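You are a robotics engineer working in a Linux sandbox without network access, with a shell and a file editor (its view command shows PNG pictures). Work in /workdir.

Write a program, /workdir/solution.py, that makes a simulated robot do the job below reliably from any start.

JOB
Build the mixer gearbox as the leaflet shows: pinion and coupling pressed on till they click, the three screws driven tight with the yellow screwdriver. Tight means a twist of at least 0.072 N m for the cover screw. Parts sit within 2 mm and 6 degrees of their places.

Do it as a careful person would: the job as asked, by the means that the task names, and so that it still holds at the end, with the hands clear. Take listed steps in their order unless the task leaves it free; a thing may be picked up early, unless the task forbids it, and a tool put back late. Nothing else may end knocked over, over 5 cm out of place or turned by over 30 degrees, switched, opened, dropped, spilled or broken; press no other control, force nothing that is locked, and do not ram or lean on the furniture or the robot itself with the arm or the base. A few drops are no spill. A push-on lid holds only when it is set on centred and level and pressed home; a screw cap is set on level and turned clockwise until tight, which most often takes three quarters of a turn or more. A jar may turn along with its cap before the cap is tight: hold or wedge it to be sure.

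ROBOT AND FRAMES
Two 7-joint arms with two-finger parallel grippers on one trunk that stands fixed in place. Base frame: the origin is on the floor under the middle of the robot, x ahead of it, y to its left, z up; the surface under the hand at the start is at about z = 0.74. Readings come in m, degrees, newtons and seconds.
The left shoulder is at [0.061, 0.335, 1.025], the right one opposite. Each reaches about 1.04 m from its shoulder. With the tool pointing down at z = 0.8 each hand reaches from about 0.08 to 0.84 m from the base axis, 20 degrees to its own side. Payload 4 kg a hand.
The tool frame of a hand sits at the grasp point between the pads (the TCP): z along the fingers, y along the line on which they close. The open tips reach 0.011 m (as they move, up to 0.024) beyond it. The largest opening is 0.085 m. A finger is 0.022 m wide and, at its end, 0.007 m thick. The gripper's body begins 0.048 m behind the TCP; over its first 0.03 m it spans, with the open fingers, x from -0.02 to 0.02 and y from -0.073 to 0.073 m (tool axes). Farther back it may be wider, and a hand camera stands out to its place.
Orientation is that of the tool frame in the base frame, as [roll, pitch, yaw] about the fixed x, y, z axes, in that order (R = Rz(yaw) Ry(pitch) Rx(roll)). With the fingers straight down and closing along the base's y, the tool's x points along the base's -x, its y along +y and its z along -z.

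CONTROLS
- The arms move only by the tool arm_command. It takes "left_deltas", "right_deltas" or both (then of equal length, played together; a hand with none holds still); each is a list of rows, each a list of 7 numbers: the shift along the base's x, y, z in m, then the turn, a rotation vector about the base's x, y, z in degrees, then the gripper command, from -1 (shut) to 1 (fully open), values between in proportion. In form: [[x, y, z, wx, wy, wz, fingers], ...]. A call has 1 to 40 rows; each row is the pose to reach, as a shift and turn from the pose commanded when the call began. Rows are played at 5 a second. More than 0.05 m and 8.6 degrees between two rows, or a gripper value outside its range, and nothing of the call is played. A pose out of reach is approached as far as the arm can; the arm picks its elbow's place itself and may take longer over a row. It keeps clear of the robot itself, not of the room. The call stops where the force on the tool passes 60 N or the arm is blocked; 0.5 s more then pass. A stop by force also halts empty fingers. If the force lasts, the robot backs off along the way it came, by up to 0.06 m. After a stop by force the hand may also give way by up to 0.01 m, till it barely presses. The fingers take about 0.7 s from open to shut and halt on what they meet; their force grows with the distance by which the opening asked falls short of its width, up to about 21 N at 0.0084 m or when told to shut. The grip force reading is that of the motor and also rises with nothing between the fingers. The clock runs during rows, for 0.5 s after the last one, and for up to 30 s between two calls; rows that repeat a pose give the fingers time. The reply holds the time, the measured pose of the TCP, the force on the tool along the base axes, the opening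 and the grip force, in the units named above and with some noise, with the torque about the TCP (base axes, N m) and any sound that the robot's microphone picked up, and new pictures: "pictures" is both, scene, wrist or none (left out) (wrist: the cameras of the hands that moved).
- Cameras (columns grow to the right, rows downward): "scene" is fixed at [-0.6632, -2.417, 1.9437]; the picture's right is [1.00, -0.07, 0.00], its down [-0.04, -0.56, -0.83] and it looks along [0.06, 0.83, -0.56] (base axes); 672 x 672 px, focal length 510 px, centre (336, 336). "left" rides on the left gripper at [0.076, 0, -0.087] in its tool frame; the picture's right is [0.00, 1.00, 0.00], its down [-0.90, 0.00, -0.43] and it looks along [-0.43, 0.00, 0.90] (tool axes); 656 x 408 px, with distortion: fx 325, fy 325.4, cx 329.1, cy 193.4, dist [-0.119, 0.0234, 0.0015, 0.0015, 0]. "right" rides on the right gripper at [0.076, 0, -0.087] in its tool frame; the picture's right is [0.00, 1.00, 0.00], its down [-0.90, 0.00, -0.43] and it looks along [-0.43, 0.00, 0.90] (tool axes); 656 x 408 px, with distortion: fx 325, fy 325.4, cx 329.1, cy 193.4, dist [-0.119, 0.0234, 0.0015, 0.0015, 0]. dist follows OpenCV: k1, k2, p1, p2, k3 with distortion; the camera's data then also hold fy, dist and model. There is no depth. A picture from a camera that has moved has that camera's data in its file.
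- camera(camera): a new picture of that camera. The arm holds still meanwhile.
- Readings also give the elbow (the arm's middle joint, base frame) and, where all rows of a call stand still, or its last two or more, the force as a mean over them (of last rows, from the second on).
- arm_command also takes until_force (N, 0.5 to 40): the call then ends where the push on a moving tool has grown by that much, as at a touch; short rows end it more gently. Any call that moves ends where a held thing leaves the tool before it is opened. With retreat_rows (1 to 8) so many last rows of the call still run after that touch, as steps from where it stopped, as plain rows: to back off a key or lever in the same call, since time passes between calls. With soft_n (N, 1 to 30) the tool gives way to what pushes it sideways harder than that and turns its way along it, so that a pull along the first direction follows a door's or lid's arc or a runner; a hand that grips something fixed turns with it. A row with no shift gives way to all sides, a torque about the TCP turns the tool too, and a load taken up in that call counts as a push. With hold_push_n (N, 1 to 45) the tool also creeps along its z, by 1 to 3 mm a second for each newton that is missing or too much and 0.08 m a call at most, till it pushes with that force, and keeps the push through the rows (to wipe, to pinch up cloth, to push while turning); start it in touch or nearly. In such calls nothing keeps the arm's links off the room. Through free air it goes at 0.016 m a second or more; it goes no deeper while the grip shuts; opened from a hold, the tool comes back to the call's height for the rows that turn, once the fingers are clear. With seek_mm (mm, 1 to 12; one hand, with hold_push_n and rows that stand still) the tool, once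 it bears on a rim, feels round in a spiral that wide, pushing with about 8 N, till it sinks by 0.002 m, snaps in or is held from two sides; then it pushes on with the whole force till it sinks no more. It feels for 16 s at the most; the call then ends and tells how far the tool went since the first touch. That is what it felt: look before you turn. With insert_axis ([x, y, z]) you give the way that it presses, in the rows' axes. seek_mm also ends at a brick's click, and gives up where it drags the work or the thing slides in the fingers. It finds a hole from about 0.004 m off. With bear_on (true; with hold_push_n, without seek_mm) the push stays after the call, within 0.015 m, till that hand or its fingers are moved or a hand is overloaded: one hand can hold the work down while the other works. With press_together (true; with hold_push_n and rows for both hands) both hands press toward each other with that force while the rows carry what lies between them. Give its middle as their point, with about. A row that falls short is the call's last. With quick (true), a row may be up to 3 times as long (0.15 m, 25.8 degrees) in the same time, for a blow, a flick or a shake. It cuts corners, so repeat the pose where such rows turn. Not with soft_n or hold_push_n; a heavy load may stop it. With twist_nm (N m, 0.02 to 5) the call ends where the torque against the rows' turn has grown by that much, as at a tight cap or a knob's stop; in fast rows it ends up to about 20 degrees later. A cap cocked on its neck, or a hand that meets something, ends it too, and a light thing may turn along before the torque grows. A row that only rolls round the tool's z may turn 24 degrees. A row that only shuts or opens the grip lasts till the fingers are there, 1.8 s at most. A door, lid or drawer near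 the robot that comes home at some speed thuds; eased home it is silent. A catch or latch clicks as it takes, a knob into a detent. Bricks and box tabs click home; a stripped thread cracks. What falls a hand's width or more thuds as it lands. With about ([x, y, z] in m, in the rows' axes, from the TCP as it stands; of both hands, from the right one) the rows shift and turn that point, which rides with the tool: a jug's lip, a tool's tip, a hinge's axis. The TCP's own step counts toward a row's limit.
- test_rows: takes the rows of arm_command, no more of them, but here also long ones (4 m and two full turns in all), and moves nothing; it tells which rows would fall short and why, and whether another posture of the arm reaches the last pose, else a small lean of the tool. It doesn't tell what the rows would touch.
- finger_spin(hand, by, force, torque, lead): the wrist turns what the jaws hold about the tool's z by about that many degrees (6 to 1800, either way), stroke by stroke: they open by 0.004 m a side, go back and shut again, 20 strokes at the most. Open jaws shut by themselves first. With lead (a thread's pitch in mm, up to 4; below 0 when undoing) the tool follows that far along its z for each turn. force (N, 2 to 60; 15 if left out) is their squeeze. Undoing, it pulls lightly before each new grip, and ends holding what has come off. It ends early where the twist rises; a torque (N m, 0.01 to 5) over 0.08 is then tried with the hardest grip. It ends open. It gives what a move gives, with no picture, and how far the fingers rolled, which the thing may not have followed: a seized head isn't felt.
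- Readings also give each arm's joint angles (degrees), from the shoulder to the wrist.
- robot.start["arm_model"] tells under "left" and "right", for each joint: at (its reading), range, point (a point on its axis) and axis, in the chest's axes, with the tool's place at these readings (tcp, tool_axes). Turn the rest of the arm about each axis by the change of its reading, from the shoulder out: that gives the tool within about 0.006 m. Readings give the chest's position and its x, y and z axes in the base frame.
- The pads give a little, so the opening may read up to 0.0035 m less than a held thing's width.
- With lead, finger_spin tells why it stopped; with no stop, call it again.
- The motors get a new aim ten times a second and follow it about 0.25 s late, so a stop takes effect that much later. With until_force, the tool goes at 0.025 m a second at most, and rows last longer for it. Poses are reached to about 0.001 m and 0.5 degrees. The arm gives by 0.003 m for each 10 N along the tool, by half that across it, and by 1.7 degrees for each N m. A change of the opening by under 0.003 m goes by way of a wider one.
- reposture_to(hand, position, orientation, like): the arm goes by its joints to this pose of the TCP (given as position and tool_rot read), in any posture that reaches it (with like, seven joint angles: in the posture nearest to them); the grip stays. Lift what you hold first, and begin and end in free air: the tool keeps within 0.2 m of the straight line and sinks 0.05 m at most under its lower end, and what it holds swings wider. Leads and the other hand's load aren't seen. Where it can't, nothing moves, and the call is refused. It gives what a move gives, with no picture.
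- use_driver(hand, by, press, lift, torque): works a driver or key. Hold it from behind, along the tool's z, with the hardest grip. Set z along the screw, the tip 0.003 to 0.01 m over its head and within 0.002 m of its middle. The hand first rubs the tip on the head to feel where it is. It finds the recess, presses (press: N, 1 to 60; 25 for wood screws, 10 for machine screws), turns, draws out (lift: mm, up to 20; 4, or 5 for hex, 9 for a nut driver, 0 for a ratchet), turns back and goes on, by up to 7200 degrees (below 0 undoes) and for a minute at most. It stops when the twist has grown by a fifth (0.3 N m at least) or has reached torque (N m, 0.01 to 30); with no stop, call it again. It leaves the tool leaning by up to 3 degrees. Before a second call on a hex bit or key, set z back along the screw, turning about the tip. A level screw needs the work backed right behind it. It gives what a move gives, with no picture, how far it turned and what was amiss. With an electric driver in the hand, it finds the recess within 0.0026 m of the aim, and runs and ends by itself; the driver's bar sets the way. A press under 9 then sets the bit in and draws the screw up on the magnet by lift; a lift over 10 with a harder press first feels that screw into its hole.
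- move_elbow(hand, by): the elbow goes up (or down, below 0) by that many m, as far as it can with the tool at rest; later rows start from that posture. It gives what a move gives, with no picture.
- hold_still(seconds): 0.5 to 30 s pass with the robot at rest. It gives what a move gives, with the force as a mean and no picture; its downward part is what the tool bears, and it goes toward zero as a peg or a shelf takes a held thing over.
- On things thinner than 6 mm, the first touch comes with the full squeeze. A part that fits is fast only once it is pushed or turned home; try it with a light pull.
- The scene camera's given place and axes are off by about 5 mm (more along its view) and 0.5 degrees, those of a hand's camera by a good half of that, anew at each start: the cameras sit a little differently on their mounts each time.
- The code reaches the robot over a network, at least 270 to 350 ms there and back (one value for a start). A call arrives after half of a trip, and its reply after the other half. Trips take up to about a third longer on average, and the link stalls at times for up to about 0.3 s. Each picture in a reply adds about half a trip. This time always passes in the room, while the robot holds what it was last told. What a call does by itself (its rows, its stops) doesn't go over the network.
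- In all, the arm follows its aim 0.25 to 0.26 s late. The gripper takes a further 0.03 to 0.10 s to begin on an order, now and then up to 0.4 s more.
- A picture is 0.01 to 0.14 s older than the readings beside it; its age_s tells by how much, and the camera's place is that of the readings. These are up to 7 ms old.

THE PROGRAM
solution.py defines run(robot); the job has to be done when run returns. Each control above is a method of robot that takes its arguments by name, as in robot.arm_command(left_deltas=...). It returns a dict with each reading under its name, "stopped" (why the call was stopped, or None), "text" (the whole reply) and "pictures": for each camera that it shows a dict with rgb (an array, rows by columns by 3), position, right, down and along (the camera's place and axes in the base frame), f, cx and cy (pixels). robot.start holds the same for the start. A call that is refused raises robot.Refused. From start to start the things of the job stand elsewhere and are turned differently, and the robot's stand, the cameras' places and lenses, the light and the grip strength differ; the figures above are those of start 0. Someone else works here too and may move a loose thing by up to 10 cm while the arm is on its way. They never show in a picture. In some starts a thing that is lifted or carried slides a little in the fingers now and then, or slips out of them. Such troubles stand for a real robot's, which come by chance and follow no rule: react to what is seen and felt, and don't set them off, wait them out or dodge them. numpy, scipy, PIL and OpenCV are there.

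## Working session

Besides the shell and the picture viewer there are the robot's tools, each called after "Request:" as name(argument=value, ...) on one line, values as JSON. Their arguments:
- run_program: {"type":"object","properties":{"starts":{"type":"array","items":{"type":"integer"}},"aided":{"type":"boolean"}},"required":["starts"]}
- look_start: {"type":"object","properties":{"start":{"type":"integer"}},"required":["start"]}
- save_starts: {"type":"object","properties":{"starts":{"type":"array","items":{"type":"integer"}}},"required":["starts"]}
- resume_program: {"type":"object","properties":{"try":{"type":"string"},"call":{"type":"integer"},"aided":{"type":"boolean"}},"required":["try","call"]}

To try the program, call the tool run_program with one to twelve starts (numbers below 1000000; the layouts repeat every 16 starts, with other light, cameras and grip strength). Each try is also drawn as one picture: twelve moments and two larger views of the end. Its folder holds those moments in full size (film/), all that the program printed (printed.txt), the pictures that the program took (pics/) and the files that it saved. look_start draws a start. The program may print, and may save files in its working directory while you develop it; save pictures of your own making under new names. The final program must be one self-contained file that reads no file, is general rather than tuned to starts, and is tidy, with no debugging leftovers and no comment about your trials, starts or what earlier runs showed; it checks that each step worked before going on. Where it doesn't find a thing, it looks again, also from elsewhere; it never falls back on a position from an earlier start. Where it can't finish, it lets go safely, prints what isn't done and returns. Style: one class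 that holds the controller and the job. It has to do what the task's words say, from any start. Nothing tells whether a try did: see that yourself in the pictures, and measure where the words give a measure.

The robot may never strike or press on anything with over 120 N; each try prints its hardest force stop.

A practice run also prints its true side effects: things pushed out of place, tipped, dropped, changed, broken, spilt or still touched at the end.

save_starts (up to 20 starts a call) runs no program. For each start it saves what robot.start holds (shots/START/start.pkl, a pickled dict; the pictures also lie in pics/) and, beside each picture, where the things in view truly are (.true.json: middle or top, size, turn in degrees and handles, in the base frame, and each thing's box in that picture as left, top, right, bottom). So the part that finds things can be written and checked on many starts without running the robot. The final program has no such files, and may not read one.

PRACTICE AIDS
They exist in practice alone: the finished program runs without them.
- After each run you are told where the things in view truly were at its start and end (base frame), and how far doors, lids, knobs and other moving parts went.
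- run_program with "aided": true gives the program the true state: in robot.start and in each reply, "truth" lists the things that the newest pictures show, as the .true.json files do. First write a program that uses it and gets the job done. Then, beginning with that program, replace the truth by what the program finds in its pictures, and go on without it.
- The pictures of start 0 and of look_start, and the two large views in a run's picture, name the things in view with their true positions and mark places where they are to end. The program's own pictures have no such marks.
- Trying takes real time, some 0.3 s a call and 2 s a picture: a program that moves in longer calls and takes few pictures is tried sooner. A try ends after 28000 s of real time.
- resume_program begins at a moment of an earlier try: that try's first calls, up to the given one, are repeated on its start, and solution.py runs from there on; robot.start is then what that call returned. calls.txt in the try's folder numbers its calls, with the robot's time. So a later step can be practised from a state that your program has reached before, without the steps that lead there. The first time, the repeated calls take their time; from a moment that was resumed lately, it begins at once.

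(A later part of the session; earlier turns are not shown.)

```bash
cd /workdir; sed -n 1,380p src/g_job.py
```

```text
# ---------------------------------------------------------------- the controller and the job

class GearboxBuilder:
    ATTEMPTS = 10
    SIDES = ((100, 0), (180, 20), (260, 0))  # facing and lean for close looks at a thing
    LOW_SIDES = ((45, -40), (315, -40), (110, -30), (250, -30), (80, -40), (280, -40), (180, -30))  # for looks under the plate
    POSTURES = {USUAL: 0, (45, False): 3}  # with what each costs in planning
    TOOL_POSTURES = {(0, True): 0, (20, True): 0}
    DRIVING_POSTURE = (80, True)
    STROKE, PRESS, TWIST = 100, 6, 0.1  # degrees, N and N m; the screws are tight from 0.072 N m on
    EASING = np.array([6, 1.5, 0]) * MM  # how far a stroke may ease the screwdriver back: along the pads and across them

    def __init__(self, robot):
        self.robot, self.reading = robot, dict(robot.start)
        self.posture = dict.fromkeys(HANDS, USUAL)
        self.opening = dict.fromkeys(HANDS, FULLY_OPEN)
        self.holding = dict.fromkeys(HANDS)
        self.aim, self.heading = {}, {}
        for hand in HANDS:
            self.resume(hand)
        self.mounts = {hand: np.zeros(6) for hand in HANDS}
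        self.bench = self.case = self.clutter = None
        self.ceiling = BOARD_TOP + 0.13
        self.wanted = [seat.shape for seat in GEAR_TRAIN + SCREW_SEATS + [COUPLING_SEAT]] + [DRIVER]
        self.loose, self.mounted, self.tight, self.struck, self.views = [], [], [], [], []
        self.offered = []  # the seats to which a part has been brought
        self.stale = False  # whether things may lie elsewhere than listed
        self.taken_at = {}  # for each hand, where it took what it holds
        self.driver_home = None
        self.setbacks = Counter()  # how often each hand has failed in each posture in the present step

    # ------------------------------------------------------------ moving

    def call(self, control, **arguments):
        try:
            self.reading.update(getattr(self.robot, control)(**arguments))
        except self.robot.Refused as refusal:
            raise Trouble(f'{control} was refused: {refusal}') from None

    def measured(self, hand):
        return (np.array(self.reading[hand + '_position']),
                Rotation.from_euler('xyz', self.reading[hand + '_tool_rot'], degrees=True).as_matrix())

    def joints(self, hand):
        return np.array(self.reading[hand + '_joint angles'])

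    def flipped(self, hand):
        return self.joints(hand)[5] < 0

    def swivel(self, hand):
        position, axes = self.measured(hand)
        _, up, out = elbow_frame(hand, position - WRIST_TO_TCP * axes[:, 2])
        upper_arm = self.reading[hand + '_elbow'] - shoulder(hand)
        return np.degrees(np.arctan2(upper_arm @ out, upper_arm @ up))

    def pose(self, hand):
        position, axes = self.aim[hand]
        heading = self.heading[hand] + wrap(bearing(axes[:, 1]) - 90 - self.heading[hand])
        return np.array([*position, heading, np.degrees(np.arctan2(-axes[:, 2] @ level(heading), -axes[2, 2]))])

    def miss(self, hand, pose):
        return np.linalg.norm(self.measured(hand)[0] - pose[:3])

    def fingers(self, hand):
        return 2 * self.opening[hand] / FULLY_OPEN - 1

    def row(self, hand, pose):
        position, axes = self.aim[hand]
        rotation = Rotation.from_matrix(tool_axes(*pose[3:]) @ axes.T).as_rotvec(degrees=True)
        return [float(value) for value in (*(pose[:3] - position), *rotation, self.fingers(hand))]

    def path(self, hand, stops, step=0.045):
        here, poses = self.pose(hand), []
        for stop in stops:
            way = stop - here
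            count = int(max(np.linalg.norm(way[:3]) / step, np.hypot(*way[3:]) / 8)) + 1
            poses += [here + way * (i + 1) / count for i in range(count)] + [stop]
            here = stop
        return poses + [here]

    def play(self, paths, pictures='none', **options):
        """Moves the hands through their poses together. Returns False if they were stopped on the way."""
        count = max(map(len, paths.values()))
        for first in range(0, count, 40):
            parts = {hand: (path + path[-1:] * count)[first:min(first + 40, count)] for hand, path in paths.items()}
            rows = {hand + '_deltas': [self.row(hand, pose) for pose in part] for hand, part in parts.items()}
            self.call('arm_command', pictures=pictures if first + 40 >= count else 'none', **rows, **options)
            for hand, (*_, end) in parts.items():
                self.aim[hand], self.heading[hand] = (end[:3], tool_axes(*end[3:])), end[3]
                if self.reading['stopped'] or self.miss(hand, end) > 0.008:
                    self.resume(hand)
            if self.reading['stopped']:
                return False
        return True

    def resume(self, hand):
        """Takes the measured pose for the commanded one, after a call that ended in a place of its own."""
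        self.aim[hand] = self.measured(hand)
        if self.posture[hand] == USUAL and not self.flipped(hand):
            self.heading[hand] = bearing(self.aim[hand][0] - shoulder(hand)) + 180 - SIDE[hand] * self.joints(hand)[6]

    def move(self, hand, *stops, step=0.045, **options):
        if not self.play({hand: self.path(hand, stops, step)}, **options):
            raise Trouble('the move was stopped: ' + self.reading['stopped'])

    def settle(self, hand, pose, tolerance):
        """Goes to the pose and corrects until the hand, or the foot of what it holds, is there within the tolerance."""
        point = self.holding[hand].held.foot if self.holding[hand] else np.zeros(3)
        for tries_left in range(6, -1, -1):
            self.move(hand, pose, step=0.02)
            position, axes = self.measured(hand)
            error = position - pose[:3] + (axes - tool_axes(*pose[3:])) @ point
            if np.linalg.norm(error) < (tolerance if tries_left else 3 * MM):
                return
            self.aim[hand] = pose[:3] + 0.7 * error, self.aim[hand][1]
        raise Trouble('the hand does not get to its place')

    def push_down(self, hand, force, rows, seek=0):
        self.call('arm_command', hold_push_n=force, insert_axis=[0, 0, -1], **({'seek_mm': seek} if seek else {}),
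                  **{hand + '_deltas': [[0, 0, 0, 0, 0, 0, self.fingers(hand)]] * rows})
        self.resume(hand)

    def unload(self, hand):
        """Gives way until the hand no longer strains at what it holds."""
        for _ in range(3):
            force = np.array(self.reading[hand + '_force'])
            if np.linalg.norm(force) > 2:
                self.move(hand, self.pose(hand) + [*np.clip(0.22 * force, [-2, -2, 0], [2, 2, 5]) * MM, 0, 0])

    def unroll(self, hand):
        """Levels the line of the jaws, which a move that fell short may have left aslant."""
        *way, fingers = self.row(hand, self.pose(hand))
        count = int(np.linalg.norm(way[3:]) / 8)
        if count:
            self.call('arm_command', **{hand + '_deltas': [[*row, fingers] for row in np.linspace(0, way, count + 2).tolist()]})
            self.resume(hand)

    def set_fingers(self, hand, opening):
        self.opening[hand] = opening
        self.move(hand, self.pose(hand))

    def overhead(self, hand, pose):
        return overhead(hand, pose, self.ceiling, self.holding[hand] and self.holding[hand].held)

    def swing(self, hand, joints, floor=0):
        """Goes by the joints to these angles, with the TCP no lower than the floor. Tells whether the arm could."""
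        (x, y, z), rotation = hand_frame(hand, joints)
        try:
            self.call('reposture_to', hand=hand, position=[float(x), float(y), float(max(z, floor))],
                      orientation=rotation.as_euler('xyz', degrees=True).tolist(), like=joints.tolist())
        except Trouble:
            return False
        return True

    def swing_high(self, hand, joints):
        """Swings to these angles in short stages, turning the wrist while the arm is held high."""
        start, load = self.joints(hand), self.holding[hand]
        stops = np.array([start, [*ARM_HIGH, *start[4:]], [*ARM_HIGH, *joints[4:]], joints])
        stages = [q for a, b in zip(stops, stops[1:]) for q in np.linspace(a, b, int(abs(b - a).max() / 40) + 2)[1:]]
        for stage in stages[:-1]:
            self.swing(hand, stage, self.ceiling + 0.18 + (np.linalg.norm(load.held.foot) if load else 0))
        return self.swing(hand, joints)

    def gateway(self, hand, pose, posture):
        """A pose high over this one, drawn in or stood up as far as the posture needs."""
        poses = [raised(self.overhead(hand, drawn_in(hand, pose, pull) * [1, 1, 1, 1, share]), SWING)
                 for pull, share in product(np.arange(0, 0.25, 0.04), (1, 0.75, 0.5))]
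        return max(poses, key=lambda pose: min(ease(hand, pose, posture), 6))

    def reposture(self, hand, pose, posture):
        """Goes to the pose in another posture; where it can't, the arm goes back to where it began."""
        self.move(hand, raised(self.overhead(hand, self.pose(hand)), SWING))
        start, joints = self.joints(hand), joint_angles(hand, pose, *posture)[0]
        arrived = self.swing(hand, joints) or self.swing_high(hand, joints)
        if arrived:
            self.posture[hand], self.heading[hand] = posture, pose[3]
        else:
            self.swing_high(hand, start)
        self.resume(hand)
        if not arrived:
            raise Trouble('the arm cannot change its posture')

    def can_assume(self, hand, posture):
        """A swing does not flip the wrist of a loaded hand; that happens only by itself, in the course of a move."""
        return not self.holding[hand] or self.flipped(hand) == posture[1]

    def tidy_posture(self, hand):
        """Brings the arm back to its usual posture if it has drifted from it. Tells whether it did."""
        q = self.joints(hand)
        drifted = self.posture[hand] != USUAL or q[1] < 0 or q[5] < 0 or abs(q[4]) > 120 or abs(self.swivel(hand)) > 65
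        if not drifted or not self.can_assume(hand, USUAL):
            return False
        self.reposture(hand, self.gateway(hand, hand_pose(hand, MIDWAY[hand], 180, 0), (15, False)), (15, False))
        self.posture[hand] = USUAL
        self.resume(hand)
        return True

    def travel(self, hand, pose, posture=USUAL):
        """Takes the hand to the pose over the top of everything, with the other one out of the way."""
        self.park(HANDS[hand == 'left'])
        here = self.pose(hand)
        if posture != USUAL:
            pose = pose + [0, 0, 0, 360 * round((here[3] - pose[3]) / 360), 0]
        way, above = pose - here, self.overhead(hand, pose)
        if posture == self.posture[hand] and np.hypot(*way[:2]) < 0.012 and np.hypot(*way[3:]) < 6:
            self.move(hand, pose)
            return
        if posture != USUAL and self.can_assume(hand, posture):
            self.reposture(hand, self.gateway(hand, pose, posture), posture)
            self.move(hand, above)
        else:
            self.tidy_posture(hand)
            start = self.overhead(hand, self.pose(hand))
            self.move(hand, start, halfway(hand, start, above), above)
            if self.tidy_posture(hand):
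                self.move(hand, above)
        if self.miss(hand, above) > 0.01:
            raise Trouble('the place is out of reach')
        self.move(hand, pose)

    def park(self, hand):
        if self.miss(hand, PARKED[hand]) > 0.02:
            self.tidy_posture(hand)
            self.move(hand, self.overhead(hand, self.pose(hand)), hand_pose(hand, PARKED[hand], 180, 0))

    # ------------------------------------------------------------ looking

    def view(self, hand):
        view = View(self.reading['pictures'][hand], self.mounts[hand], self.reading[hand + '_grip_width'])
        if self.bench:
            self.bench.adopt(view)
        return view

    def look(self, hand):
        self.call('camera', camera=hand)
        return self.view(hand)

    def look_from(self, hand, pose):
        """A picture from this pose, or from as far as the open hand gets on its way there."""
        self.opening[hand] = FULLY_OPEN
        try:
            self.travel(hand, pose)
        except Trouble:
            self.unroll(hand)
        return self.look(hand)

    def look_at(self, hand, target, distance, facing, lean):
        return self.look_from(hand, viewpoint(hand, target, distance, facing, lean))

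    def survey(self, centre, turned_by):
        """Pictures of the whole bench, taken with both hands side by side."""
        views = []
        for hand in HANDS:
            self.opening[hand] = FULLY_OPEN
            self.tidy_posture(hand)
        for x, y in ((-0.155, 0.3), (-0.155, 0.1), (0.04, 0.1), (0.04, 0.3)):
            paths = {}
            for hand, target in zip(HANDS, (centre + [x, y, 0], centre + [x, y - 0.4, 0])):
                facing = 180 - SIDE[hand] * turned_by - bearing(target - shoulder(hand))
                paths[hand] = self.path(hand, [self.overhead(hand, self.pose(hand)), viewpoint(hand, target, 0.3, facing, 25)])
            if not self.play(paths, pictures='wrist'):
                raise Trouble('the survey was stopped: ' + self.reading['stopped'])
            views += [self.view(hand) for hand in HANDS]
        return views

    def find_bench(self):
        """Finds the board and the case, and learns from the holes in its posts how the cameras sit on the hands."""
        views = [View(self.robot.start['pictures']['scene'], np.zeros(6))] + [self.view(hand) for hand in HANDS]
        centre, yaw = find_board(views, BOARD_TOP, 2 * BOARD.corners.max(0)) or (np.array([0.57, 0, BOARD_TOP]), 0)
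        for turned_by in (0, 30):
            self.views = self.survey(centre, turned_by)
            centre, yaw = find_board(self.views, BOARD_TOP, 2 * BOARD.corners.max(0)) or (centre, yaw)
            guess = Thing(CASE, centre + CASE_ON_BOARD * level(yaw), turn(UP, yaw - 90))
            views = self.views + [self.look_at(hand, guess.foot + POST_TOP * MM * UP, 0.21, facing, lean)
                                  for hand in HANDS for facing, lean in ((70, 5), (180, 20), (290, 5))]
            self.case = fit_case(guess, views, 0.025, list(self.mounts.values()))
            if self.case:
                foot = self.case.foot - CASE_ON_BOARD * level(yaw) - BOARD.height * UP
                board = Thing(BOARD, foot, self.case.axes @ turn(UP, 90))
                self.bench = Bench(refine(board, self.views, [self.case], 4 * MM), self.views)
                self.ceiling = self.bench.top + 0.13
                return
        raise Missing('the gear case was not found')

    def fixed(self):
        return [self.case] + self.mounted

    def besides(self, thing):
        return [other for other in self.fixed() + self.loose if other is not thing]

    def relief(self, without=None):
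        return Relief(self.bench, self.besides(without), self.clutter)

    def take_stock(self, afresh=True):
        """Lists the loose things that the latest survey shows; unless afresh, those that it confirms are kept."""
        known = [thing for thing in self.loose
                 if not afresh and credible(rated(thing, best_views(self.views, thing.middle, self.fixed()), self.fixed()))]
        missing = Counter(self.wanted) - Counter(thing.shape for thing in known)
        self.loose = known + self.bench.find(missing, self.views, self.fixed() + known)
        self.clutter = self.bench.clutter(self.views, self.fixed() + self.loose)
        self.stale = False

    def search_case(self, shape):
        """What may be a lost thing of this shape, after close looks at the case: beside it, under it or on top of anything."""
        hand = nearer_hand(self.case.foot)
        poses = [viewpoint(hand, self.case.placed(POST_TOP * MM * UP), 0.2, *side) for side in self.SIDES]
        poses += self.vantages(hand, self.case.placed(0.015 * UP), 0.27, self.LOW_SIDES)
        views = self.views + [self.look_from(hand, pose) for pose in sorted(poses, key=lambda pose: pose[3])]
        self.loose = [thing for thing in self.loose if thing.shape is not shape or credible(thing)]
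        self.loose += self.bench.find([shape], views, self.fixed() + self.loose)
        return strongest(self.bench.find([shape], views, self.fixed() + self.loose, perched=True), 3)

    def pick_out(self, shape):
        """A loose thing of this shape; if there is none, the bench is looked over again, from other sides too."""
        for turned_by in (None, 0, 30, -30, 55, -55)[self.stale:]:
            if turned_by is not None:
                self.views = self.survey(self.bench.board.foot + BOARD.height * UP, turned_by)
                self.take_stock(afresh=turned_by != 0)
            lost = sum(thing.shape is shape and credible(thing) for thing in self.loose) < self.wanted.count(shape)
            perched = self.search_case(shape) if lost and turned_by in (0, 55) else []
            things = [thing for thing in self.loose + perched
                      if thing.shape is shape and (credible(thing) or self.doubts(thing) < 2)]
            for thing in sorted(things, key=lambda thing: (not credible(thing), self.doubts(thing), -thing.evidence)):
                plain = credible(thing) if shape in (COVER, DRIVER) else thing.tilt < 1 and credible(thing, 1.25)
                found = thing if plain and not self.bench.perched(thing) else self.study(thing)
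                if found:
                    return found
        raise Missing(f'the {shape.name} was not found')

    def doubts(self, thing):
        """How often a thing of this shape at this place has come to nothing."""
        return sum(other.shape is thing.shape and np.linalg.norm(other.middle - thing.middle) < 0.008 for other in self.struck)

    def strike(self, thing):
        self.loose = [other for other in self.loose if other is not thing]
        self.struck.append(thing)

    def relist(self, thing, fit):
        self.loose = [other for other in self.loose if other is not thing] + [fit]
        return fit

    def vantages(self, hand, target, distance, sides):
        """The poses within reach that show the target from these sides, each raised until the open hand is clear."""
        relief, lifts = self.relief(), np.arange(0, 0.25, 0.01)
        for side in sides:
            pose = viewpoint(hand, target, distance, *side, floor=0)
            room = relief.room(raised(pose, lifts - 0.01)[:, :3], pose[3] + 0 * lifts, pose[4], FULLY_OPEN)
            pose = raised(pose, lifts[room.argmax()])
            eye, sight = camera_at(pose)
            if min(ease(hand, pose), ease(hand, overhead(hand, pose, self.ceiling))) > -3 and unit(target - eye) @ sight > 0.9:
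                yield pose

    def study(self, thing):
        """The loose thing as close pictures from three sides show it; if they don't, it is struck off the list."""
        def hidden(pose):
            return max(0.2, np.any([other.hides(thing.core(0.8), camera_at(pose)[0]) for other in self.fixed()], axis=0).mean())

        hand, distance = nearer_hand(thing.middle), 0.15 + 2 * thing.shape.extent
        poses = [*self.vantages(hand, thing.middle, distance, self.SIDES),
                 *self.vantages(hand, thing.middle, distance + 0.04, self.LOW_SIDES)]
        views = [self.look_from(hand, pose) for pose in sorted(poses, key=hidden)[:3]]
        perched, others = self.bench.perched(thing), self.besides(thing)
        fit = self.bench.locate(thing.shape, thing.middle, views, others, perched)
        sure = credible(fit, 1.4 if perched and thing.shape is SCREW else 0.9)
        if sure and not (thing.shape is SCREW and self.bench.fixture(fit, views, others)):
            return self.relist(thing, fit)
        self.strike(thing)
        return None

    def relocate(self, hand, thing):
        """The loose thing as the hand sees it from where it is, or else as a study finds it."""
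        guess = thing if thing.shape is COVER else replace(thing, slack=Thing.slack)
        fit = sighted(guess, self.look(hand), 6 * MM, self.besides(thing))
        fit = self.relist(thing, replace(fit, slack=thing.slack)) if credible(fit) else self.study(thing)
        if not fit:
            raise Trouble(f'the {thing.shape.name} is not where it was seen')
        return fit

    # ------------------------------------------------------------ handling
```

```bash
cd /workdir; sed -n 380,760p src/g_job.py
```

```text
    def planner(self, relief, hands, costs):
        postures = {hand: {posture: extra + cost + self.setbacks[hand, posture] for posture, cost in costs.items()}
                    for hand, extra in hands.items()}
        return Planner(relief, self.ceiling, {hand: self.pose(hand) for hand in HANDS}, postures)

    def plan(self, thing, goal):
        """A plan for taking a part to its goal or the screwdriver up for use; else for laying it ready for that."""
        relief = self.relief(without=thing)
        planner = self.planner(relief, dict.fromkeys(HANDS, 0), self.POSTURES)
        if thing.shape is DRIVER:
            tools, home = self.planner(relief, self.driving_hands(), self.TOOL_POSTURES), self.driver_home or thing
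            plan = tools.borrow(thing, home) or planner.plan(shaft_grips(thing), tools.handy_places(home))
        else:
            direct = goal and (thing.tilt < (20 if thing.shape is COVER else 1) or thing.shape is SCREW)
            roofed = not self.bench.perched(thing) and covers(self.case, thing.placed(thing.shape.corners), 1 * MM).any()
            choices, spots = grips(thing), planner.resting_places(thing.shape, self.case.axes)
            plan = not roofed and (direct and planner.plan(choices, [goal]) or planner.plan(choices, spots, loosely=True)
                                   or planner.plan(shifting_grips(thing), spots, loosely=True))
            plan = plan or planner.plan(slanting_grips(thing), spots, loosely=True)
        if not plan:
            self.strike(thing)
            raise Crowded(f'there is no way to grip the {thing.shape.name}')
        return plan

    def fetch(self, thing, goal=None):
        """Picks up a thing, a part for its goal, and returns the plan that it was gripped for."""
        try:
            return self.pick_up(thing, goal)
        except Crowded:
            self.make_room(thing)
            raise

    def make_room(self, thing):
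        """Moves the nearest small part from beside the thing to a free spot."""
        def gap(other):
            return np.linalg.norm(thing.placed(thing.shape.corners) - other.middle, axis=1).min() - other.shape.radius

        neighbours = [other for other in self.loose if other.shape not in (COVER, DRIVER, SCREW) and gap(other) < 0.045]
        if neighbours:
            self.loose.append(thing)
            self.set_down(self.pick_up(min(neighbours, key=gap), None).put)

    def pick_up(self, thing, goal):
        plan = self.plan(thing, goal)
        for _ in range(3):
            take = plan.take
            self.opening[take.hand] = self.opening_for_look(take)
            self.approach(take, HOVER)
            thing = self.relocate(take.hand, thing)
            plan = self.plan(thing, goal)
            if plan.take.hand == take.hand and abs(wrap(plan.take.pose[3] - take.pose[3])) < 25:
                break
        self.grasp(plan, thing)
        return plan

    def opening_for_look(self, take):
        """A wider opening than the grip needs, so that the fingers hide less, if there is room for it."""
        pose, wide = take.backed(HOVER)[None], min(take.opening + 0.02, FULLY_OPEN)
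        return wide if self.relief().room(pose[:, :3], pose[:, 3], pose[0, 4], wide)[0] > 1 else take.opening

    def approach(self, reach, distance):
        """Goes to this distance before a planned pose. A way that fails counts against that hand and posture."""
        try:
            self.travel(reach.hand, reach.backed(distance), reach.posture)
        except Trouble:
            self.setbacks[reach.hand, reach.posture] += 3
            raise

    def grasp(self, plan, thing):
        hand = plan.take.hand
        self.opening[hand] = plan.take.opening
        self.approach(plan.take, HOVER)
        take = replace(plan.take, pose=np.array([*plan.take.pose[:3], *self.pose(hand)[3:]]))
        self.strike(thing)
        try:
            self.close_on(thing, take, plan.grip)
            self.taken_at[hand] = plan.put if take.slanting else plan.take
        finally:
            if not self.play({hand: self.path(hand, [take.backed(0.02), take.backed(HOVER)])}):
                self.move(hand, take.backed(HOVER))
        self.move(hand, self.overhead(hand, self.pose(hand)))
        self.check_grip(hand)

    def close_on(self, thing, take, grip):
        hand = take.hand
        clear = thing.placed(thing.shape.corners)[:, 2].max() + 0.028 - take.pose[2]
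        self.settle(hand, take.backed(min(clear, 0.03)), (take.opening - grip.width) / 6)
        if not self.play({hand: self.path(hand, [take.pose], 0.008)}, until_force=5) and self.miss(hand, take.pose) > 2.5 * MM:
            raise Trouble(f'the fingers met something beside the {thing.shape.name}')
        self.set_fingers(hand, 0)
        if not self.grips(hand, grip):
            self.let_go(take)
            raise Trouble(f'the fingers did not close on the {thing.shape.name}')
        position, axes = self.measured(hand)
        foot = (grip.foot - position) @ axes
        self.holding[hand] = replace(grip, held=replace(grip.held, foot=np.array([foot[0], grip.held.foot[1], foot[2]])))
        if thing.shape is DRIVER:
            self.driver_home = self.driver_home or thing

    def grips(self, hand, grip):
        return -4.5 * MM < self.reading[hand + '_grip_width'] - grip.width < 3.5 * MM + 2 * grip.skew

    def check_grip(self, hand):
        if not self.grips(hand, self.holding[hand]):
            raise Trouble(f'the {self.holding[hand].held.shape.name} is not in the fingers as it should be')

    def in_hand(self, hand):
        """The held thing, where it is in the room."""
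        position, axes = self.measured(hand)
        held = self.holding[hand].held
        return replace(held, foot=position + axes @ held.foot, axes=axes @ held.axes)

    def let_go(self, reach):
        self.set_fingers(reach.hand, max(reach.opening, min(self.reading[reach.hand + '_grip_width'] + 5 * MM, FULLY_OPEN)))
        self.holding[reach.hand] = None

    def release(self, reach):
        hand = reach.hand
        self.let_go(reach)
        self.move(hand, raised(self.pose(hand), 0.02), step=0.01)
        self.move(hand, self.overhead(hand, self.pose(hand)))

    def lower(self, hand, by):
        """Lowers the hand until it or its load touches something."""
        self.play({hand: self.path(hand, [raised(self.pose(hand), -by)], 0.003)}, until_force=1.5)

    def set_down(self, put):
        self.approach(put, 0.02)
        self.lower(put.hand, 0.024)
        self.release(put)

    def goal(self, seat):
        return Thing(seat.shape, self.case.placed(np.array([*seat.xy, seat.height]) * MM), self.case.axes)

    def insert(self, put, seat):
        """Feels the held part onto its seat and presses it home. Tells whether it was felt to get there.

        A part that sticks on its shaft is never pulled hard, for the case would come along with it."""
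        hand, goal, lift = put.hand, self.goal(seat), (seat.entry - seat.height + 2) * MM
        self.approach(put, lift + 0.012)
        orientation = self.pose(hand)[3:]
        pose = np.array([*goal.foot - tool_axes(*orientation) @ self.holding[hand].held.foot, *orientation])
        for seek in seat.seeks:
            self.check_grip(hand)
            self.settle(hand, raised(pose, lift), 0.6 * MM)
            self.push_down(hand, seat.push, 5 if seek else 12, seek)
            clicked, short = 'snap' in self.reading['text'], (self.in_hand(hand).foot[2] - goal.foot[2]) / MM
            self.unload(hand)
            if clicked and seat.clicks:
                return True
            self.check_grip(hand)
            if short < seat.leeway and not seat.clicks:
                if short > 1.5:
                    self.press_afresh(hand, seat.push)
                return short <= 1.5
            clear = raised(self.pose(hand), pose[2] + lift + 0.012 - self.pose(hand)[2])
            if not self.play({hand: self.path(hand, [clear], 0.004)}, until_force=3):
                return False
        raise Trouble(f'the {seat.shape.name} does not go onto its seat')

    def press_afresh(self, hand, force):
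        """Loosens the grip, so that a cocked part can right itself, and presses it on again."""
        self.set_fingers(hand, self.holding[hand].width + 5 * MM)
        self.set_fingers(hand, 0)
        self.push_down(hand, force, 8)

    def glimpse(self, hand, seat):
        """Whether a look from above shows the part on its seat."""
        goal = self.goal(seat)
        return sighted(goal, self.look_at(hand, goal.middle, 0.19, 180, 18), 2 * MM, self.fixed()).match > seat.match

    def examine(self, seat):
        """The part as looks from three sides show it on its seat, home or not; None if they don't."""
        goal = self.goal(seat)
        hand = nearer_hand(goal.middle)
        views = [self.look_at(hand, goal.middle, 0.13 + 2 * seat.shape.extent, facing, lean) for facing, lean in self.SIDES]
        fit = fit_on_seat(goal, (seat.entry - seat.height) * MM, views, self.fixed())
        return fit if fit and fit.match > seat.match + 0.05 else None

    def mount(self, seat):
        """Mounts a part. Returns False if it was only laid ready for that, or if its seat needs a closer look."""
        goal, part = self.goal(seat), self.examine(seat) if seat in self.offered else None
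        if not part or seat.clicks or np.linalg.norm(part.middle - goal.middle) > 2.5 * MM:
            plan = self.fetch(part or self.pick_out(seat.shape), goal)
            if plan.goal is not goal:
                self.set_down(plan.put)
                return False
            self.offered.append(seat)
            home = self.insert(plan.put, seat)
            self.release(plan.put)
            if not (home and (seat.clicks or self.glimpse(plan.put.hand, seat))):
                return False
        self.mounted.append(goal)
        self.wanted.remove(seat.shape)
        self.loose = [thing for thing in self.loose if thing.shape in self.wanted]
        return True

    # ------------------------------------------------------------ driving the screws

    def driving_hands(self):
        """The hands that reach the screws well, each with its cost: the screwdriver lies ready for the right one."""
        reach = {hand: np.hypot(*(post_holes(self.case) - shoulder(hand))[:, :2].T).max() for hand in HANDS}
        return {hand: cost for hand, cost in zip(HANDS, (8, 0)) if reach[hand] <= max(0.765, min(reach.values()))}

    def driving_pose(self, hand, tip, heading):
        """The pose in which the held screwdriver stands upright with its tip at this place."""
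        held = self.holding[hand].held
        lean = np.degrees(np.arctan2(held.axis[0], -held.axis[2]))
        heading = self.heading[hand] + wrap(heading - self.heading[hand])
        return np.array([*tip - tool_axes(heading, lean) @ held.foot, heading, lean])

    def sight_bit(self, hand, height):
        """Measures in a picture, which is returned, how the screwdriver is held; its tip is at this height."""
        view, driver = self.look(hand), self.in_hand(hand)
        ring = driver.placed([0, 0, DRIVER.prisms[0][2]])
        mark = ring + 2.4 * MM * unit(np.cross(driver.axis, np.cross(view.place - ring, driver.axis)))
        pixel = find_bit(view, view.project(mark), 14)
        if pixel is None:
            raise Trouble('the screwdriver has shifted in the fingers')
        eye, ray = view.place + driver.foot - mark, view.ray(pixel)
        (position, axes), held = self.measured(hand), self.holding[hand].held
        foot = (eye + ray * (height - eye[2]) / ray[2] - position) @ axes
        swing = np.cross(held.axis, unit(held.foot - held.axis * (held.axis @ held.foot) - foot))
        self.holding[hand].held = replace(held, foot=foot, axes=Rotation.from_rotvec(swing).as_matrix() @ held.axes)
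        return view

    def gauge_bit(self, hand, screw, heading):
        """Finds the tip by resting it on the cover beside the screw."""
        spot = self.case.placed([*0.8 * self.case.local(screw.foot)[:2], COVER_TOP * MM])
        self.move(hand, self.driving_pose(hand, spot + 0.02 * UP, heading))
        self.push_down(hand, 3, 36)
        self.check_grip(hand)
        self.sight_bit(hand, spot[2])
        self.move(hand, raised(self.pose(hand), 0.02))

    def take_aim(self, hand, screw, heading, trust):
        """Holds the bit over the screw and measures both in one picture; trust is the picture's weight for the screw."""
        self.move(hand, self.driving_pose(hand, screw.placed(RECESS * UP) + 0.014 * UP, heading))
        if self.swivel(hand) < self.DRIVING_POSTURE[0] - 15:
            elbow = joint_angles(hand, self.pose(hand), *self.DRIVING_POSTURE)[1]
            self.call('move_elbow', hand=hand, by=float(elbow[2] - self.reading[hand + '_elbow'][2]))
        self.check_grip(hand)
        view = self.sight_bit(hand, self.in_hand(hand).foot[2])
        fit = sighted(screw, view, 3 * MM, self.besides(screw) + [self.in_hand(hand)])
        if fit.match > 0.25:
            screw.foot[:2] += trust * (fit.foot - screw.foot)[:2]

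    def stroke(self, hand, recess, heading, hold):
        """Presses the bit into the recess and turns, easing the tip back towards its place hold in tool axes.

        Returns how far over the recess the tip ended, and whether the twist stopped the turn."""
        start = self.driving_pose(hand, recess + 0.006 * UP, heading)
        self.settle(hand, start, 0.7 * MM)
        drift = tool_axes(0, start[4]) @ (self.holding[hand].held.foot - hold)
        back = turn(UP, heading) @ np.clip(drift, -self.EASING, self.EASING)
        turning = [swung(start + [*back * min(2 * share, 1), 0, 0], recess, -share * self.STROKE)
                   for share in np.linspace(0, 1, 15)[1:]]
        self.play({hand: [start] * 6 + turning}, hold_push_n=self.PRESS, insert_axis=[0, 0, -1], twist_nm=self.TWIST)
        self.resume(hand)
        over, twisted = self.in_hand(hand).foot[2] - recess[2], 'torque' in (self.reading['stopped'] or '')
        lifted = raised(self.pose(hand), max(0.014 - over, 0.012))
        returning = [swung(lifted, recess, angle) for angle in np.linspace(0, start[3] - lifted[3], 15)]
        if not self.play({hand: self.path(hand, [lifted]) + returning}):
            raise Trouble('the move was stopped: ' + self.reading['stopped'])
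        return over, twisted

    def drive(self, hand, screw, hold):
        """Drives a screw in, stroke by stroke, until its head is down and it has withstood the twist three times.

        Where a stroke ends at an unexpected height, the tip is gauged anew."""
        heading = bearing(screw.foot - shoulder(hand)) + self.STROKE / 2
        self.travel(hand, self.driving_pose(hand, screw.foot + 0.035 * UP, heading), self.DRIVING_POSTURE)
        highest = self.goal(SCREW_SEATS[0]).foot[2]
        lowest, stops, gauged = highest - SCREW_TRAVEL, 0, False
        for _ in range(48):
            if not gauged:
                self.gauge_bit(hand, screw, heading)
            self.take_aim(hand, screw, heading, 0.4 if gauged else 1)
            over, twisted = self.stroke(hand, screw.placed(RECESS * UP), heading, hold)
            down = abs(over) < 2 * MM and screw.foot[2] < lowest + 2 * MM
            screw.foot[2] = np.clip(screw.foot[2] + 0.4 * np.clip(over, -2 * MM, 2 * MM) - 0.15 * MM, lowest, highest)
            gauged = abs(over) < 2 * MM and (down or not twisted)
            stops = stops + 1 if twisted and down else 0
            if stops == 3:
                return
            if abs(self.holding[hand].held.foot[0] - hold[0]) > 0.02:
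                raise Trouble('the screwdriver has turned too far in the fingers')
        raise Trouble('a screw does not get tight')

    def tighten(self):
        """Drives the screws that are not tight yet. Returns False if the screwdriver was only laid ready for that."""
        screws = [screw for screw in self.mounted if screw.shape is SCREW and screw not in self.tight]
        if screws:
            plan = self.fetch(self.pick_out(DRIVER))
            if plan.goal:
                self.set_down(plan.put)
                return False
            hand = plan.take.hand
            self.move(hand, self.overhead(hand, np.array([*self.pose(hand)[:4], -20])))
            for screw in screws:
                self.drive(hand, screw, plan.grip.held.foot)
                self.tight.append(screw)
            self.set_down(plan.put)
        self.stale = True
        return True

    def return_driver(self):
        """Tells whether the screwdriver is seen at its home; if it is not, it is taken there."""
        driver, home = self.pick_out(DRIVER), self.driver_home
        at_home = np.linalg.norm(driver.middle - home.middle) < 0.03 and driver.axis @ home.axis > np.cos(np.radians(20))
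        if not at_home:
            self.set_down(self.pick_up(driver, None).put)
        return at_home

    # ------------------------------------------------------------ the job

    def prepare(self):
        self.find_bench()
        self.take_stock()
        return True

    def recover(self):
        """Gets the hands up and free: what one still holds goes back to where it was taken from."""
        self.stale = True
        for hand in HANDS:
            self.unroll(hand)
            self.move(hand, self.overhead(hand, self.pose(hand)), step=0.015)
            if self.holding[hand] and self.reading[hand + '_grip_width'] > 3 * MM:
                self.set_down(self.taken_at[hand])
            self.holding[hand] = None

    def persist(self, step):
        """Tries a step until it has worked. Tells whether it has."""
        self.setbacks.clear()
        for attempt in range(self.ATTEMPTS):
            try:
                if attempt:
                    self.recover()
                if step():
                    return True
            except Trouble as trouble:
                print(f'Trouble: {trouble}.')
                if isinstance(trouble, Missing):
                    break
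        return False

    def withdraw(self, hand):
        """Parks the hand; what it could not put back is first lowered onto whatever is under it."""
        if self.holding[hand]:
            self.lower(hand, 0.3)
            self.release(self.taken_at[hand])
        self.park(hand)

    def build(self):
        steps = [('finding the case', self.prepare)]
        steps += [(f'mounting the {seat.shape.name}', partial(self.mount, seat)) for seat in GEAR_TRAIN + SCREW_SEATS]
        steps += [('driving the screws tight', self.tighten), ('mounting the coupling', partial(self.mount, COUPLING_SEAT)),
                  ('laying the screwdriver back', self.return_driver)]
        while steps and self.persist(steps[0][1]):
            steps.pop(0)
        for ending in [self.recover] + [partial(self.withdraw, hand) for hand in HANDS]:
            try:
                ending()
            except Trouble as trouble:
                print(f'Trouble: {trouble}.')
        print('Not done: ' + ', '.join(name for name, _ in steps) + '.' if steps else 'The gearbox is built.')


def run(robot):
    GearboxBuilder(robot).build()
```

```bash
cd /workdir; cat dev/off.py; cat dev/reg.py; cat /tmp/v13.py; cat dev/x5.py; cat dev/x1.py; cat dev/tail.py
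```

```text
import sys,glob,pickle,json,os
src=''.join(open(f).read() for f in sorted(glob.glob('/workdir/src/[a-z]_*.py')))
exec(compile(src,'/workdir/src_all.py','exec')); open('/workdir/src_all.py','w').write(src)
from PIL import Image
np.set_printoptions(precision=4,suppress=True,linewidth=170)
def loadrun(d,pat='*',mounts=None):
    mounts=mounts or {h:np.zeros(6) for h in HANDS}; out=[]
    for f in sorted(glob.glob(f'{d}/v_*_{pat}.pkl')):
        k=pickle.load(open(f,'rb')); h=k['hand']; v=View(k['pic'],mounts[h],k['read'][h+'_grip_width']); v.hand=h; v.name=os.path.basename(f)[2:-4]; v.read=k['read']; out.append(v)
    return out,mounts
def things(d): return json.load(open(d+'/things.json'))
def mont(ims,cols,f='/tmp/a.png'):
    h=max(i.shape[0] for i in ims); w=max(i.shape[1] for i in ims); W=np.zeros((h*-(-len(ims)//cols),w*cols,3),np.uint8)
    for k,i in enumerate(ims): W[k//cols*h:k//cols*h+i.shape[0],k%cols*w:k%cols*w+i.shape[1]]=i if i.ndim==3 else i[...,None]
    Image.fromarray(W).save(f)
CASES=[(.64,0),(.59,.05),(.69,-.05),(.64,-.1),(.59,0),(.59,0),(.69,-.1),(.59,.1),(.49,-.05),(.54,0),(.49,.05),(.64,-.05),(.64,-.05),(.59,-.1),(.69,0),(.69,-.1)]
SH={'brass pinion':PINION,'white gear':WHITE_GEAR,'blue gear':BLUE_GEAR,'black gear':BLACK_GEAR,'long bush':LONG_BUSH,'short bush':SHORT_BUSH,'ball bearing':BEARING,'drive coupling':COUPLING,'cover screw':SCREW,'gearbox cover':COVER}
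def draw(view,things,centre=None,half=None,size=240,blockers=(),text=None):
    if not isinstance(things,(list,tuple)): things=[things]
    t=things[0]; centre=t.middle if centre is None else centre; half=half or max(t.shape.radius,t.shape.height/2)*1.5+.004
    c=view.project(centre); h=half*view.scale(centre); k=size/2/h
    im=cv2.warpAffine(view.rgb,np.array([[k,0,size/2-k*c[0]],[0,k,size/2-k*c[1]]]),(size,size),flags=cv2.INTER_CUBIC)
    for t in things:
        for p in (t.outline(view,blockers)[1]-c)*k+size/2: cv2.circle(im,tuple(np.round(p*4).astype(int)),3,(255,0,0),-1,cv2.LINE_AA,2)
    if text: cv2.putText(im,text,(2,12),0,.42,(255,255,0),1)
    return im
def loadcal(s,run='020'):
    d=f'/workdir/runs/{run}_start{s}'; x,m=pickle.load(open(d+'/cal.pkl','rb')); return d,x,m,loadrun(d,'*',m)[0]
NAME={s.name:s for k in KINDS for s in k}; NAME['case']=CASE
def unpk(t): return None if t is None else Thing(NAME[t[0]],t[1],t[2],t[3])
def lv(d,n,mounts=None):
    f=glob.glob(f'{d}/v_{n:03d}_*.pkl')[0]; k=pickle.load(open(f,'rb')); h=k['hand']; v=View(k['pic'],mounts[h] if mounts else k['mount'],k['read'][h+'_grip_width']); v.hand=h; v.read=k['read']; v.name=os.path.basename(f)[2:-4]
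    v.case=unpk(k['case']); v.loose=[unpk(t) for t in k['loose']]; v.mounted=[unpk(t) for t in k['mounted']]; v.held=unpk(k['held']); return v
def lastmounts(d):
    if glob.glob(f"{d}/v_017_*.pkl"):
        m={}
        for f in sorted(glob.glob(f"{d}/v_*.pkl"))[16:]:
            k=pickle.load(open(f,"rb")); m.setdefault(k["hand"],k["mount"])
            if len(m)==2: return m
    m={}
    for f in sorted(glob.glob(f'{d}/v_*.pkl'))[::-1]:
        k=pickle.load(open(f,'rb')); m.setdefault(k['hand'],k['mount'])
        if len(m)==2: return m
def full(v,things=()):
    im=v.rgb.copy()
    for t in things:
        for p in t.outline(v)[1]: cv2.circle(im,tuple(np.round(p*4).astype(int)),2,(255,0,0),-1,cv2.LINE_AA,2)
    cv2.putText(im,v.name,(2,12),0,.45,(255,255,0),1); return im
def benchof(d):
    m=lastmounts(d); sv=[lv(d,i,m) for i in range(3,11)]; case=lv(d,17).case
    return sv,case,Bench(refine(Thing(BOARD,case.foot-[.0256,0,.014],np.eye(3)),sv,[case],4*MM),sv)
exec(open('/workdir/dev/off.py').read())
import time
cv2.setNumThreads(1)
WANT=[s.shape for s in GEAR_TRAIN+SCREW_SEATS+[COUPLING_SEAT]]+[DRIVER]
SH['cross screwdriver']=DRIVER
only=os.environ.get('ONLY')
for d in sys.argv[1:]:
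    sv,case,B=benchof(d); t0=time.time()
    T={}
    for v in sv:
        for t in v.read.get('truth',[]):
            if t['name'] in SH: T[(t['name'],tuple(np.round(t['centre'],2)))]=t
    if only:
        k=lv(d,17); base=[t for t in k.loose if t.shape is not SCREW]; F=B.find([SCREW],sv,[case]+base); T={a:t for a,t in T.items() if SH[t['name']] is SCREW}
    else: F=B.find(WANT,sv,[case])
    s=d[-11:]+' %.0fs'%(time.time()-t0); used=set()
    for t in T.values():
        c=[f for f in F if f.shape is SH[t['name']] and np.linalg.norm((f.middle-t['centre'])[:2])<.007]
        if not c: s+=' MISSING %s %s'%(t['name'],t['centre'])
        else:
            used.add(id(c[0]))
            if c[0].shape is SCREW or not credible(c[0],1.2): s+=' %s m%.2f e%.1f'%(c[0].shape.name,c[0].match,c[0].evidence)
    for f in F:
        if id(f) not in used: s+=' FALSE %s %s m%.2f e%.1f'%(f.shape.name,(f.middle*1000).round(),f.match,f.evidence)
    print(s,flush=True)
exec(open('/workdir/dev/off.py').read())
import time
def job(d,n):
    sv,case,B=benchof(d); k=lv(d,n); j=GearboxBuilder.__new__(GearboxBuilder)
    j.bench,j.case,j.loose,j.mounted,j.ceiling,j.setbacks,j.struck=B,case,k.loose,k.mounted,.884,Counter(),[]
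    k0=lv(d,17); j.clutter=B.clutter(sv,[case]+k0.loose); j.driver_home=[t for t in k0.loose if t.shape is DRIVER][0]
    j.pose=lambda h:hand_pose(h,MIDWAY[h],180,0); return j,sv
def show(p): return p and (p.take.hand,p.take.pose.round(3),p.take.posture,'w%.0f'%(p.grip.width*1000),p.put.pose.round(3),p.goal and p.goal.middle)
if __name__=='__main__':
  j,sv=job('/workdir/runs/025_start21',17); m=lastmounts('/workdir/runs/025_start21'); s2=[lv('/workdir/runs/025_start21',i,m) for i in range(52,60)]; [j.bench.adopt(v) for v in s2]
  j.mounted=s2[0].mounted; j.loose=j.bench.find([DRIVER,COUPLING],s2,j.fixed()); t=[t for t in j.loose if t.shape is DRIVER][0]; print(t.middle,t.axis)
  t0=time.time(); print(show(j.plan(t,None)),time.time()-t0)
  j,sv=job('/workdir/runs/025_start20',94); m=lastmounts('/workdir/runs/025_start20'); s2=[lv('/workdir/runs/025_start20',i,m) for i in (92,93,94)]
  t=[t for t in j.loose if t.shape is SCREW][0]; t=j.relist(t,j.bench.locate(SCREW,t.middle,s2,j.besides(t))); print(t.middle-j.case.foot,t.axis)
  t0=time.time()
  try: print(show(j.plan(t,j.goal(SCREW_SEATS[2]))),time.time()-t0)
  except Crowded as e: print(e,time.time()-t0)
  mont([full(v,[t]) for v in s2],2)

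def _tr(s, *names):
    log('TRUTH', [(q['name'], q['centre'], q['tilt']) for q in s.truth if q['name'] in names])
def _build(s):
    s.prepare(); x, y = np.round(s.case.foot[:2], 2)
    try:
        if abs(x - .59) < .01:
            shape, seat = (COUPLING, COUPLING_SEAT) if abs(y) < .02 else (SCREW, SCREW_SEATS[0])
            t = min((t for t in s.loose if t.shape is shape and credible(t)), key=lambda t: t.middle[0])
            f = s.study(t) or t
            p = s.fetch(f, s.goal(seat))
            if shape is SCREW:
                s.move(p.take.hand, raised(p.take.pose, .03)); s.let_go(p.take); s.recover()
                s.views = s.survey(s.bench.board.foot + BOARD.height * UP, 0); s.take_stock(False)
                s.study(min((t for t in s.loose if t.shape is shape), key=lambda t: t.middle[0])); _tr(s, 'cover screw')
            else: s.set_down(p.put)
        else:
            plan = s.fetch(s.pick_out(DRIVER)); hand = plan.take.hand; log('grip', s.reading[hand + '_gripper_force'])
            s.move(hand, s.overhead(hand, np.array([*s.pose(hand)[:4], -20])))
            screw = s.goal(SCREW_SEATS[2]); heading = bearing(screw.foot - shoulder(hand)) + s.STROKE / 2
            s.travel(hand, s.driving_pose(hand, screw.foot + 0.035 * UP, heading), s.DRIVING_POSTURE); s.look(hand); _tr(s, 'gear case', 'cross screwdriver')
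            s.set_down(plan.put); s.tidy_posture(hand); s.look_at(hand, s.case.foot + [-.08, -.15, 0], .35, 180, 20); _tr(s, 'gear case', 'cross screwdriver', 'drive coupling')
    except Trouble as e:
        log('trouble', e); s.look('right'); _tr(s, 'cross screwdriver', 'drive coupling')
Dev.build = _build

Dev.ATTEMPTS = 6


# ================= dev logging
import pickle, time as _time, traceback
np.set_printoptions(precision=1, suppress=True, linewidth=200)
_LOG = open('log.txt', 'w')
def log(*a): print(*a, file=_LOG, flush=True)
_TN = {'pinion':'brass pinion','bearing':'ball bearing','coupling':'drive coupling','screw':'cover screw','cover':'gearbox cover','screwdriver':'cross screwdriver','case':'gear case'}
def _pk(t): return None if t is None else (t.shape.name, t.foot, t.axes, t.slack)
class Dev(GearboxBuilder):
    n = 0; calls = 0; t0 = _time.time(); truth = []; stack = []
    def call(self, control, **a):
        try: super().call(control, **a)
        except Trouble as e:
            log('  ?? refused', str(e)[:140], np.round(self.joints(a.get('hand', 'right'))).astype(int), np.round(a.get('like', [0])).astype(int)); raise
        self.calls += 1; r = self.reading
        if 'truth' in r and r.get('pictures'): self.truth = r['truth']
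        extra = [l[:230] for l in r['text'].split('\n') if not l.startswith(('time','left_','right_','chest','left joints','right joints','hardest','stops so','stopped in','picture','pics'))and l.strip()]
        odd = r.get('stopped') or control not in ('arm_command','camera') or 'hold_push_n' in a or any(k in r['text'] for k in ('heard','out of reach'))
        if odd and control != 'camera':
            h = a.get('hand') or ('left' if 'left_deltas' in a else 'right')
            log('     #%d t%.0f %s %s'%(self.calls, r['time'], control, h[0]), {k:v for k,v in a.items() if k in('hold_push_n','seek_mm','until_force','twist_nm')}, np.array(r[h+'_position'])*1000, 'F', r[h+'_force'], 'T', r[h+'_ft_torque'], 'w%.1f'%(r[h+'_grip_width']*1000), 'q', np.round(r[h+'_joint angles']).astype(int), (r['stopped'] or '')[:100], extra)
    def view(self, hand):
        v = super().view(hand); self.n += 1; g = self.holding[hand]
        pickle.dump({'pic': self.reading['pictures'][hand], 'hand': hand, 'mount': self.mounts[hand].copy(), 'read': {k:x for k,x in self.reading.items() if k not in('pictures','text')},
                     'case': _pk(self.case), 'loose': [_pk(t) for t in self.loose], 'mounted': [_pk(t) for t in self.mounted], 'held': _pk(g and self.in_hand(hand))},
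                    open('v_%03d_%s.pkl'%(self.n, '-'.join(self.stack[-2:])), 'wb'))
        return v
    def err(self, t):
        c = [q for q in self.truth if q['name'] == _TN.get(t.shape.name, t.shape.name)]
        if not c: return '?'
        q = min(c, key=lambda q: np.linalg.norm(q['centre'] - t.middle))
        return 'err %s tilt %.0f/%s' % ((t.middle - q['centre']) * 1000, t.tilt, q['tilt'])
def _wrap(name, after=None):
    def f(self, *a, **k):
        self.stack.append(name)
        try: r = getattr(GearboxBuilder, name)(self, *a, **k)
        except Trouble as e:
            if not getattr(e, 'told', 0): log('  !! %s #%d v%d: %s' % (name, self.calls, self.n, e)); e.told = 1
            raise
        finally: self.stack.pop()
        if after: after(self, r, *a)
        return r
    if hasattr(GearboxBuilder, name): setattr(Dev, name, f)
def _fmt(r): return '%s%d/%d%s'%(r.hand[0], r.pose[3]-bearing(r.pose[:3]-shoulder(r.hand)), r.pose[4], '' if r.posture==USUAL else r.posture) + (' SLANT' if r.slanting else '')
_wrap('survey'); _wrap('recover'); _wrap('fetch'); _wrap('look_at'); _wrap('tighten')
_wrap('find_bench', lambda s, r: log('case', s.case.foot*1000, s.err(s.case), s.case.evidence))
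_wrap('take_stock', lambda s, r: log('stock', ' '.join('%s(%d,%d)%s%.0f' % (t.shape.name[-5:], *((t.middle-s.case.foot)[:2]*1000), 't%.0f_'%t.tilt if t.tilt>1 else '', t.evidence) for t in s.loose)))
_wrap('relocate', lambda s, r, *a: log('   seen v%d %s m%.2f e%.1f'%(s.n, r.shape.name, r.match, r.evidence), s.err(r)))
_wrap('study', lambda s, r, t: log('   studied v%d %s at'%(s.n, t.shape.name), (t.middle-s.case.foot)*1000, 'was e%.1f t%.0f:'%(t.evidence, t.tilt), _loc[0] and 'm%.2f e%.1f '%(_loc[0].match, _loc[0].evidence) + s.err(_loc[0]), '' if r else 'REJECTED'))
_loc = [None]; _locate = Bench.locate
def _l(s, shape, *a):
    r = _locate(s, shape, *a)
    if shape is not STUD: _loc[0] = r
    return r
Bench.locate = _l
_wrap('grasp', lambda s, r, p, thing: log('   grasp', _fmt(p.take), 'w %.1f/%.1f open %.0f'%(s.reading[p.take.hand+'_grip_width']*1000, p.grip.width*1000, p.take.opening*1000), 'held', s.holding[p.take.hand].held.foot*1000, 'plan', p.grip.held.foot*1000, 'q', np.round(s.joints(p.take.hand)).astype(int)))
_wrap('insert', lambda s, r, put, seat: log('   insert', _fmt(put), 'foot-goal', (s.in_hand(put.hand).foot-s.goal(seat).foot)*1000, 'F', s.reading[put.hand+'_force'], r))
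_wrap('set_down', lambda s, r, put: log('   set down', _fmt(put), put.pose[:3]*1000))
_wrap('glimpse', lambda s, r, hand, seat: log('   glimpse v%d m%.2f'%(s.n, _last[0].match), r, s.err(s.goal(seat)), '| case', s.err(s.case)))
_fos = fit_on_seat; _seatfit = [None]
def fit_on_seat(*a):
    _seatfit[0] = _fos(*a); return _seatfit[0]
_wrap('examine', lambda s, r, seat: log('   examine v%d %s m%.2f e%.1f'%(s.n, seat.shape.name, _seatfit[0].match, _seatfit[0].evidence), bool(r), 'fit-goal', (_seatfit[0].middle - s.goal(seat).middle) * 1000, 'goal-truth', s.err(s.goal(seat))))
_wrap('press_afresh', lambda s, r, *a: log('   pressed afresh'))
_wrap('mount', lambda s, r, seat: r and log('MOUNTED', seat.shape.name, 't%.0f rt%.0f #%d'%(s.reading['time'], _time.time()-s.t0, s.calls)))
_last = [None]; _sighted = sighted
def sighted(*a):
    _last[0] = _sighted(*a); return _last[0]
_grips = Dev.grips
def _g(s, hand, grip):
    ok = _grips(s, hand, grip)
    if not ok: log('   width %.1f/%.1f' % (s.reading[hand+'_grip_width']*1000, grip.width*1000))
    return ok
Dev.grips = _g
def run(robot):
    job = Dev(robot)
    try: job.build()
    except Exception: log(traceback.format_exc()); print('CRASHED')
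    log('END t%.0f rt%.0f'%(job.reading['time'], _time.time()-job.t0))
def _screw(s, p):
    c = [q for q in s.truth if q['name'] == 'cover screw' and np.linalg.norm((q['centre'] - p)[:2]) < .008]
    return c and ('scr', (p - c[0]['centre'])[:2] * 1000, c[0]['yaw'], c[0]['foot_top_z'][1], c[0]['tilt'])
def _ns(s, r, hand, recess, heading, hold):
    h = s.holding[hand].held
    log('   S v%d'%s.n, 'over %.1f'%(r[0]*1000), 'rz %.1f'%(recess[2]*1000), 'drift', (h.foot - hold) * 1000, 'head m%.2f'%_last[0].match, (_last[0].foot - recess)[:2]*1000, 'sw %.0f'%s.swivel(hand), 'STOP' if r[1] else '', *(_screw(s, recess) or ()))
_wrap('take_aim'); _wrap('stroke', _ns); _wrap('gauge_bit', lambda s, r, hand, *a: log('   gauged', s.holding[hand].held.foot * 1000))
_wrap('drive', lambda s, r, *a: log('TIGHT t%.0f rt%.0f #%d'%(s.reading['time'], _time.time()-s.t0, s.calls)))
_wrap('make_room', lambda s, r, t: log('   made room for', t.shape.name)); _wrap('swing_high', lambda s, r, *a: log('   swung high', r))
_wrap('search_case', lambda s, r, shape: log('   searched case v%d'%s.n, shape.name, [('%s m%.2f e%.1f t%.0f'%((t.middle-s.case.foot)*1000, t.match, t.evidence, t.tilt)) for t in r], 'ground', [('%s m%.2f e%.1f'%((t.middle-s.case.foot)*1000, t.match, t.evidence)) for t in s.loose if t.shape is shape]))
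```

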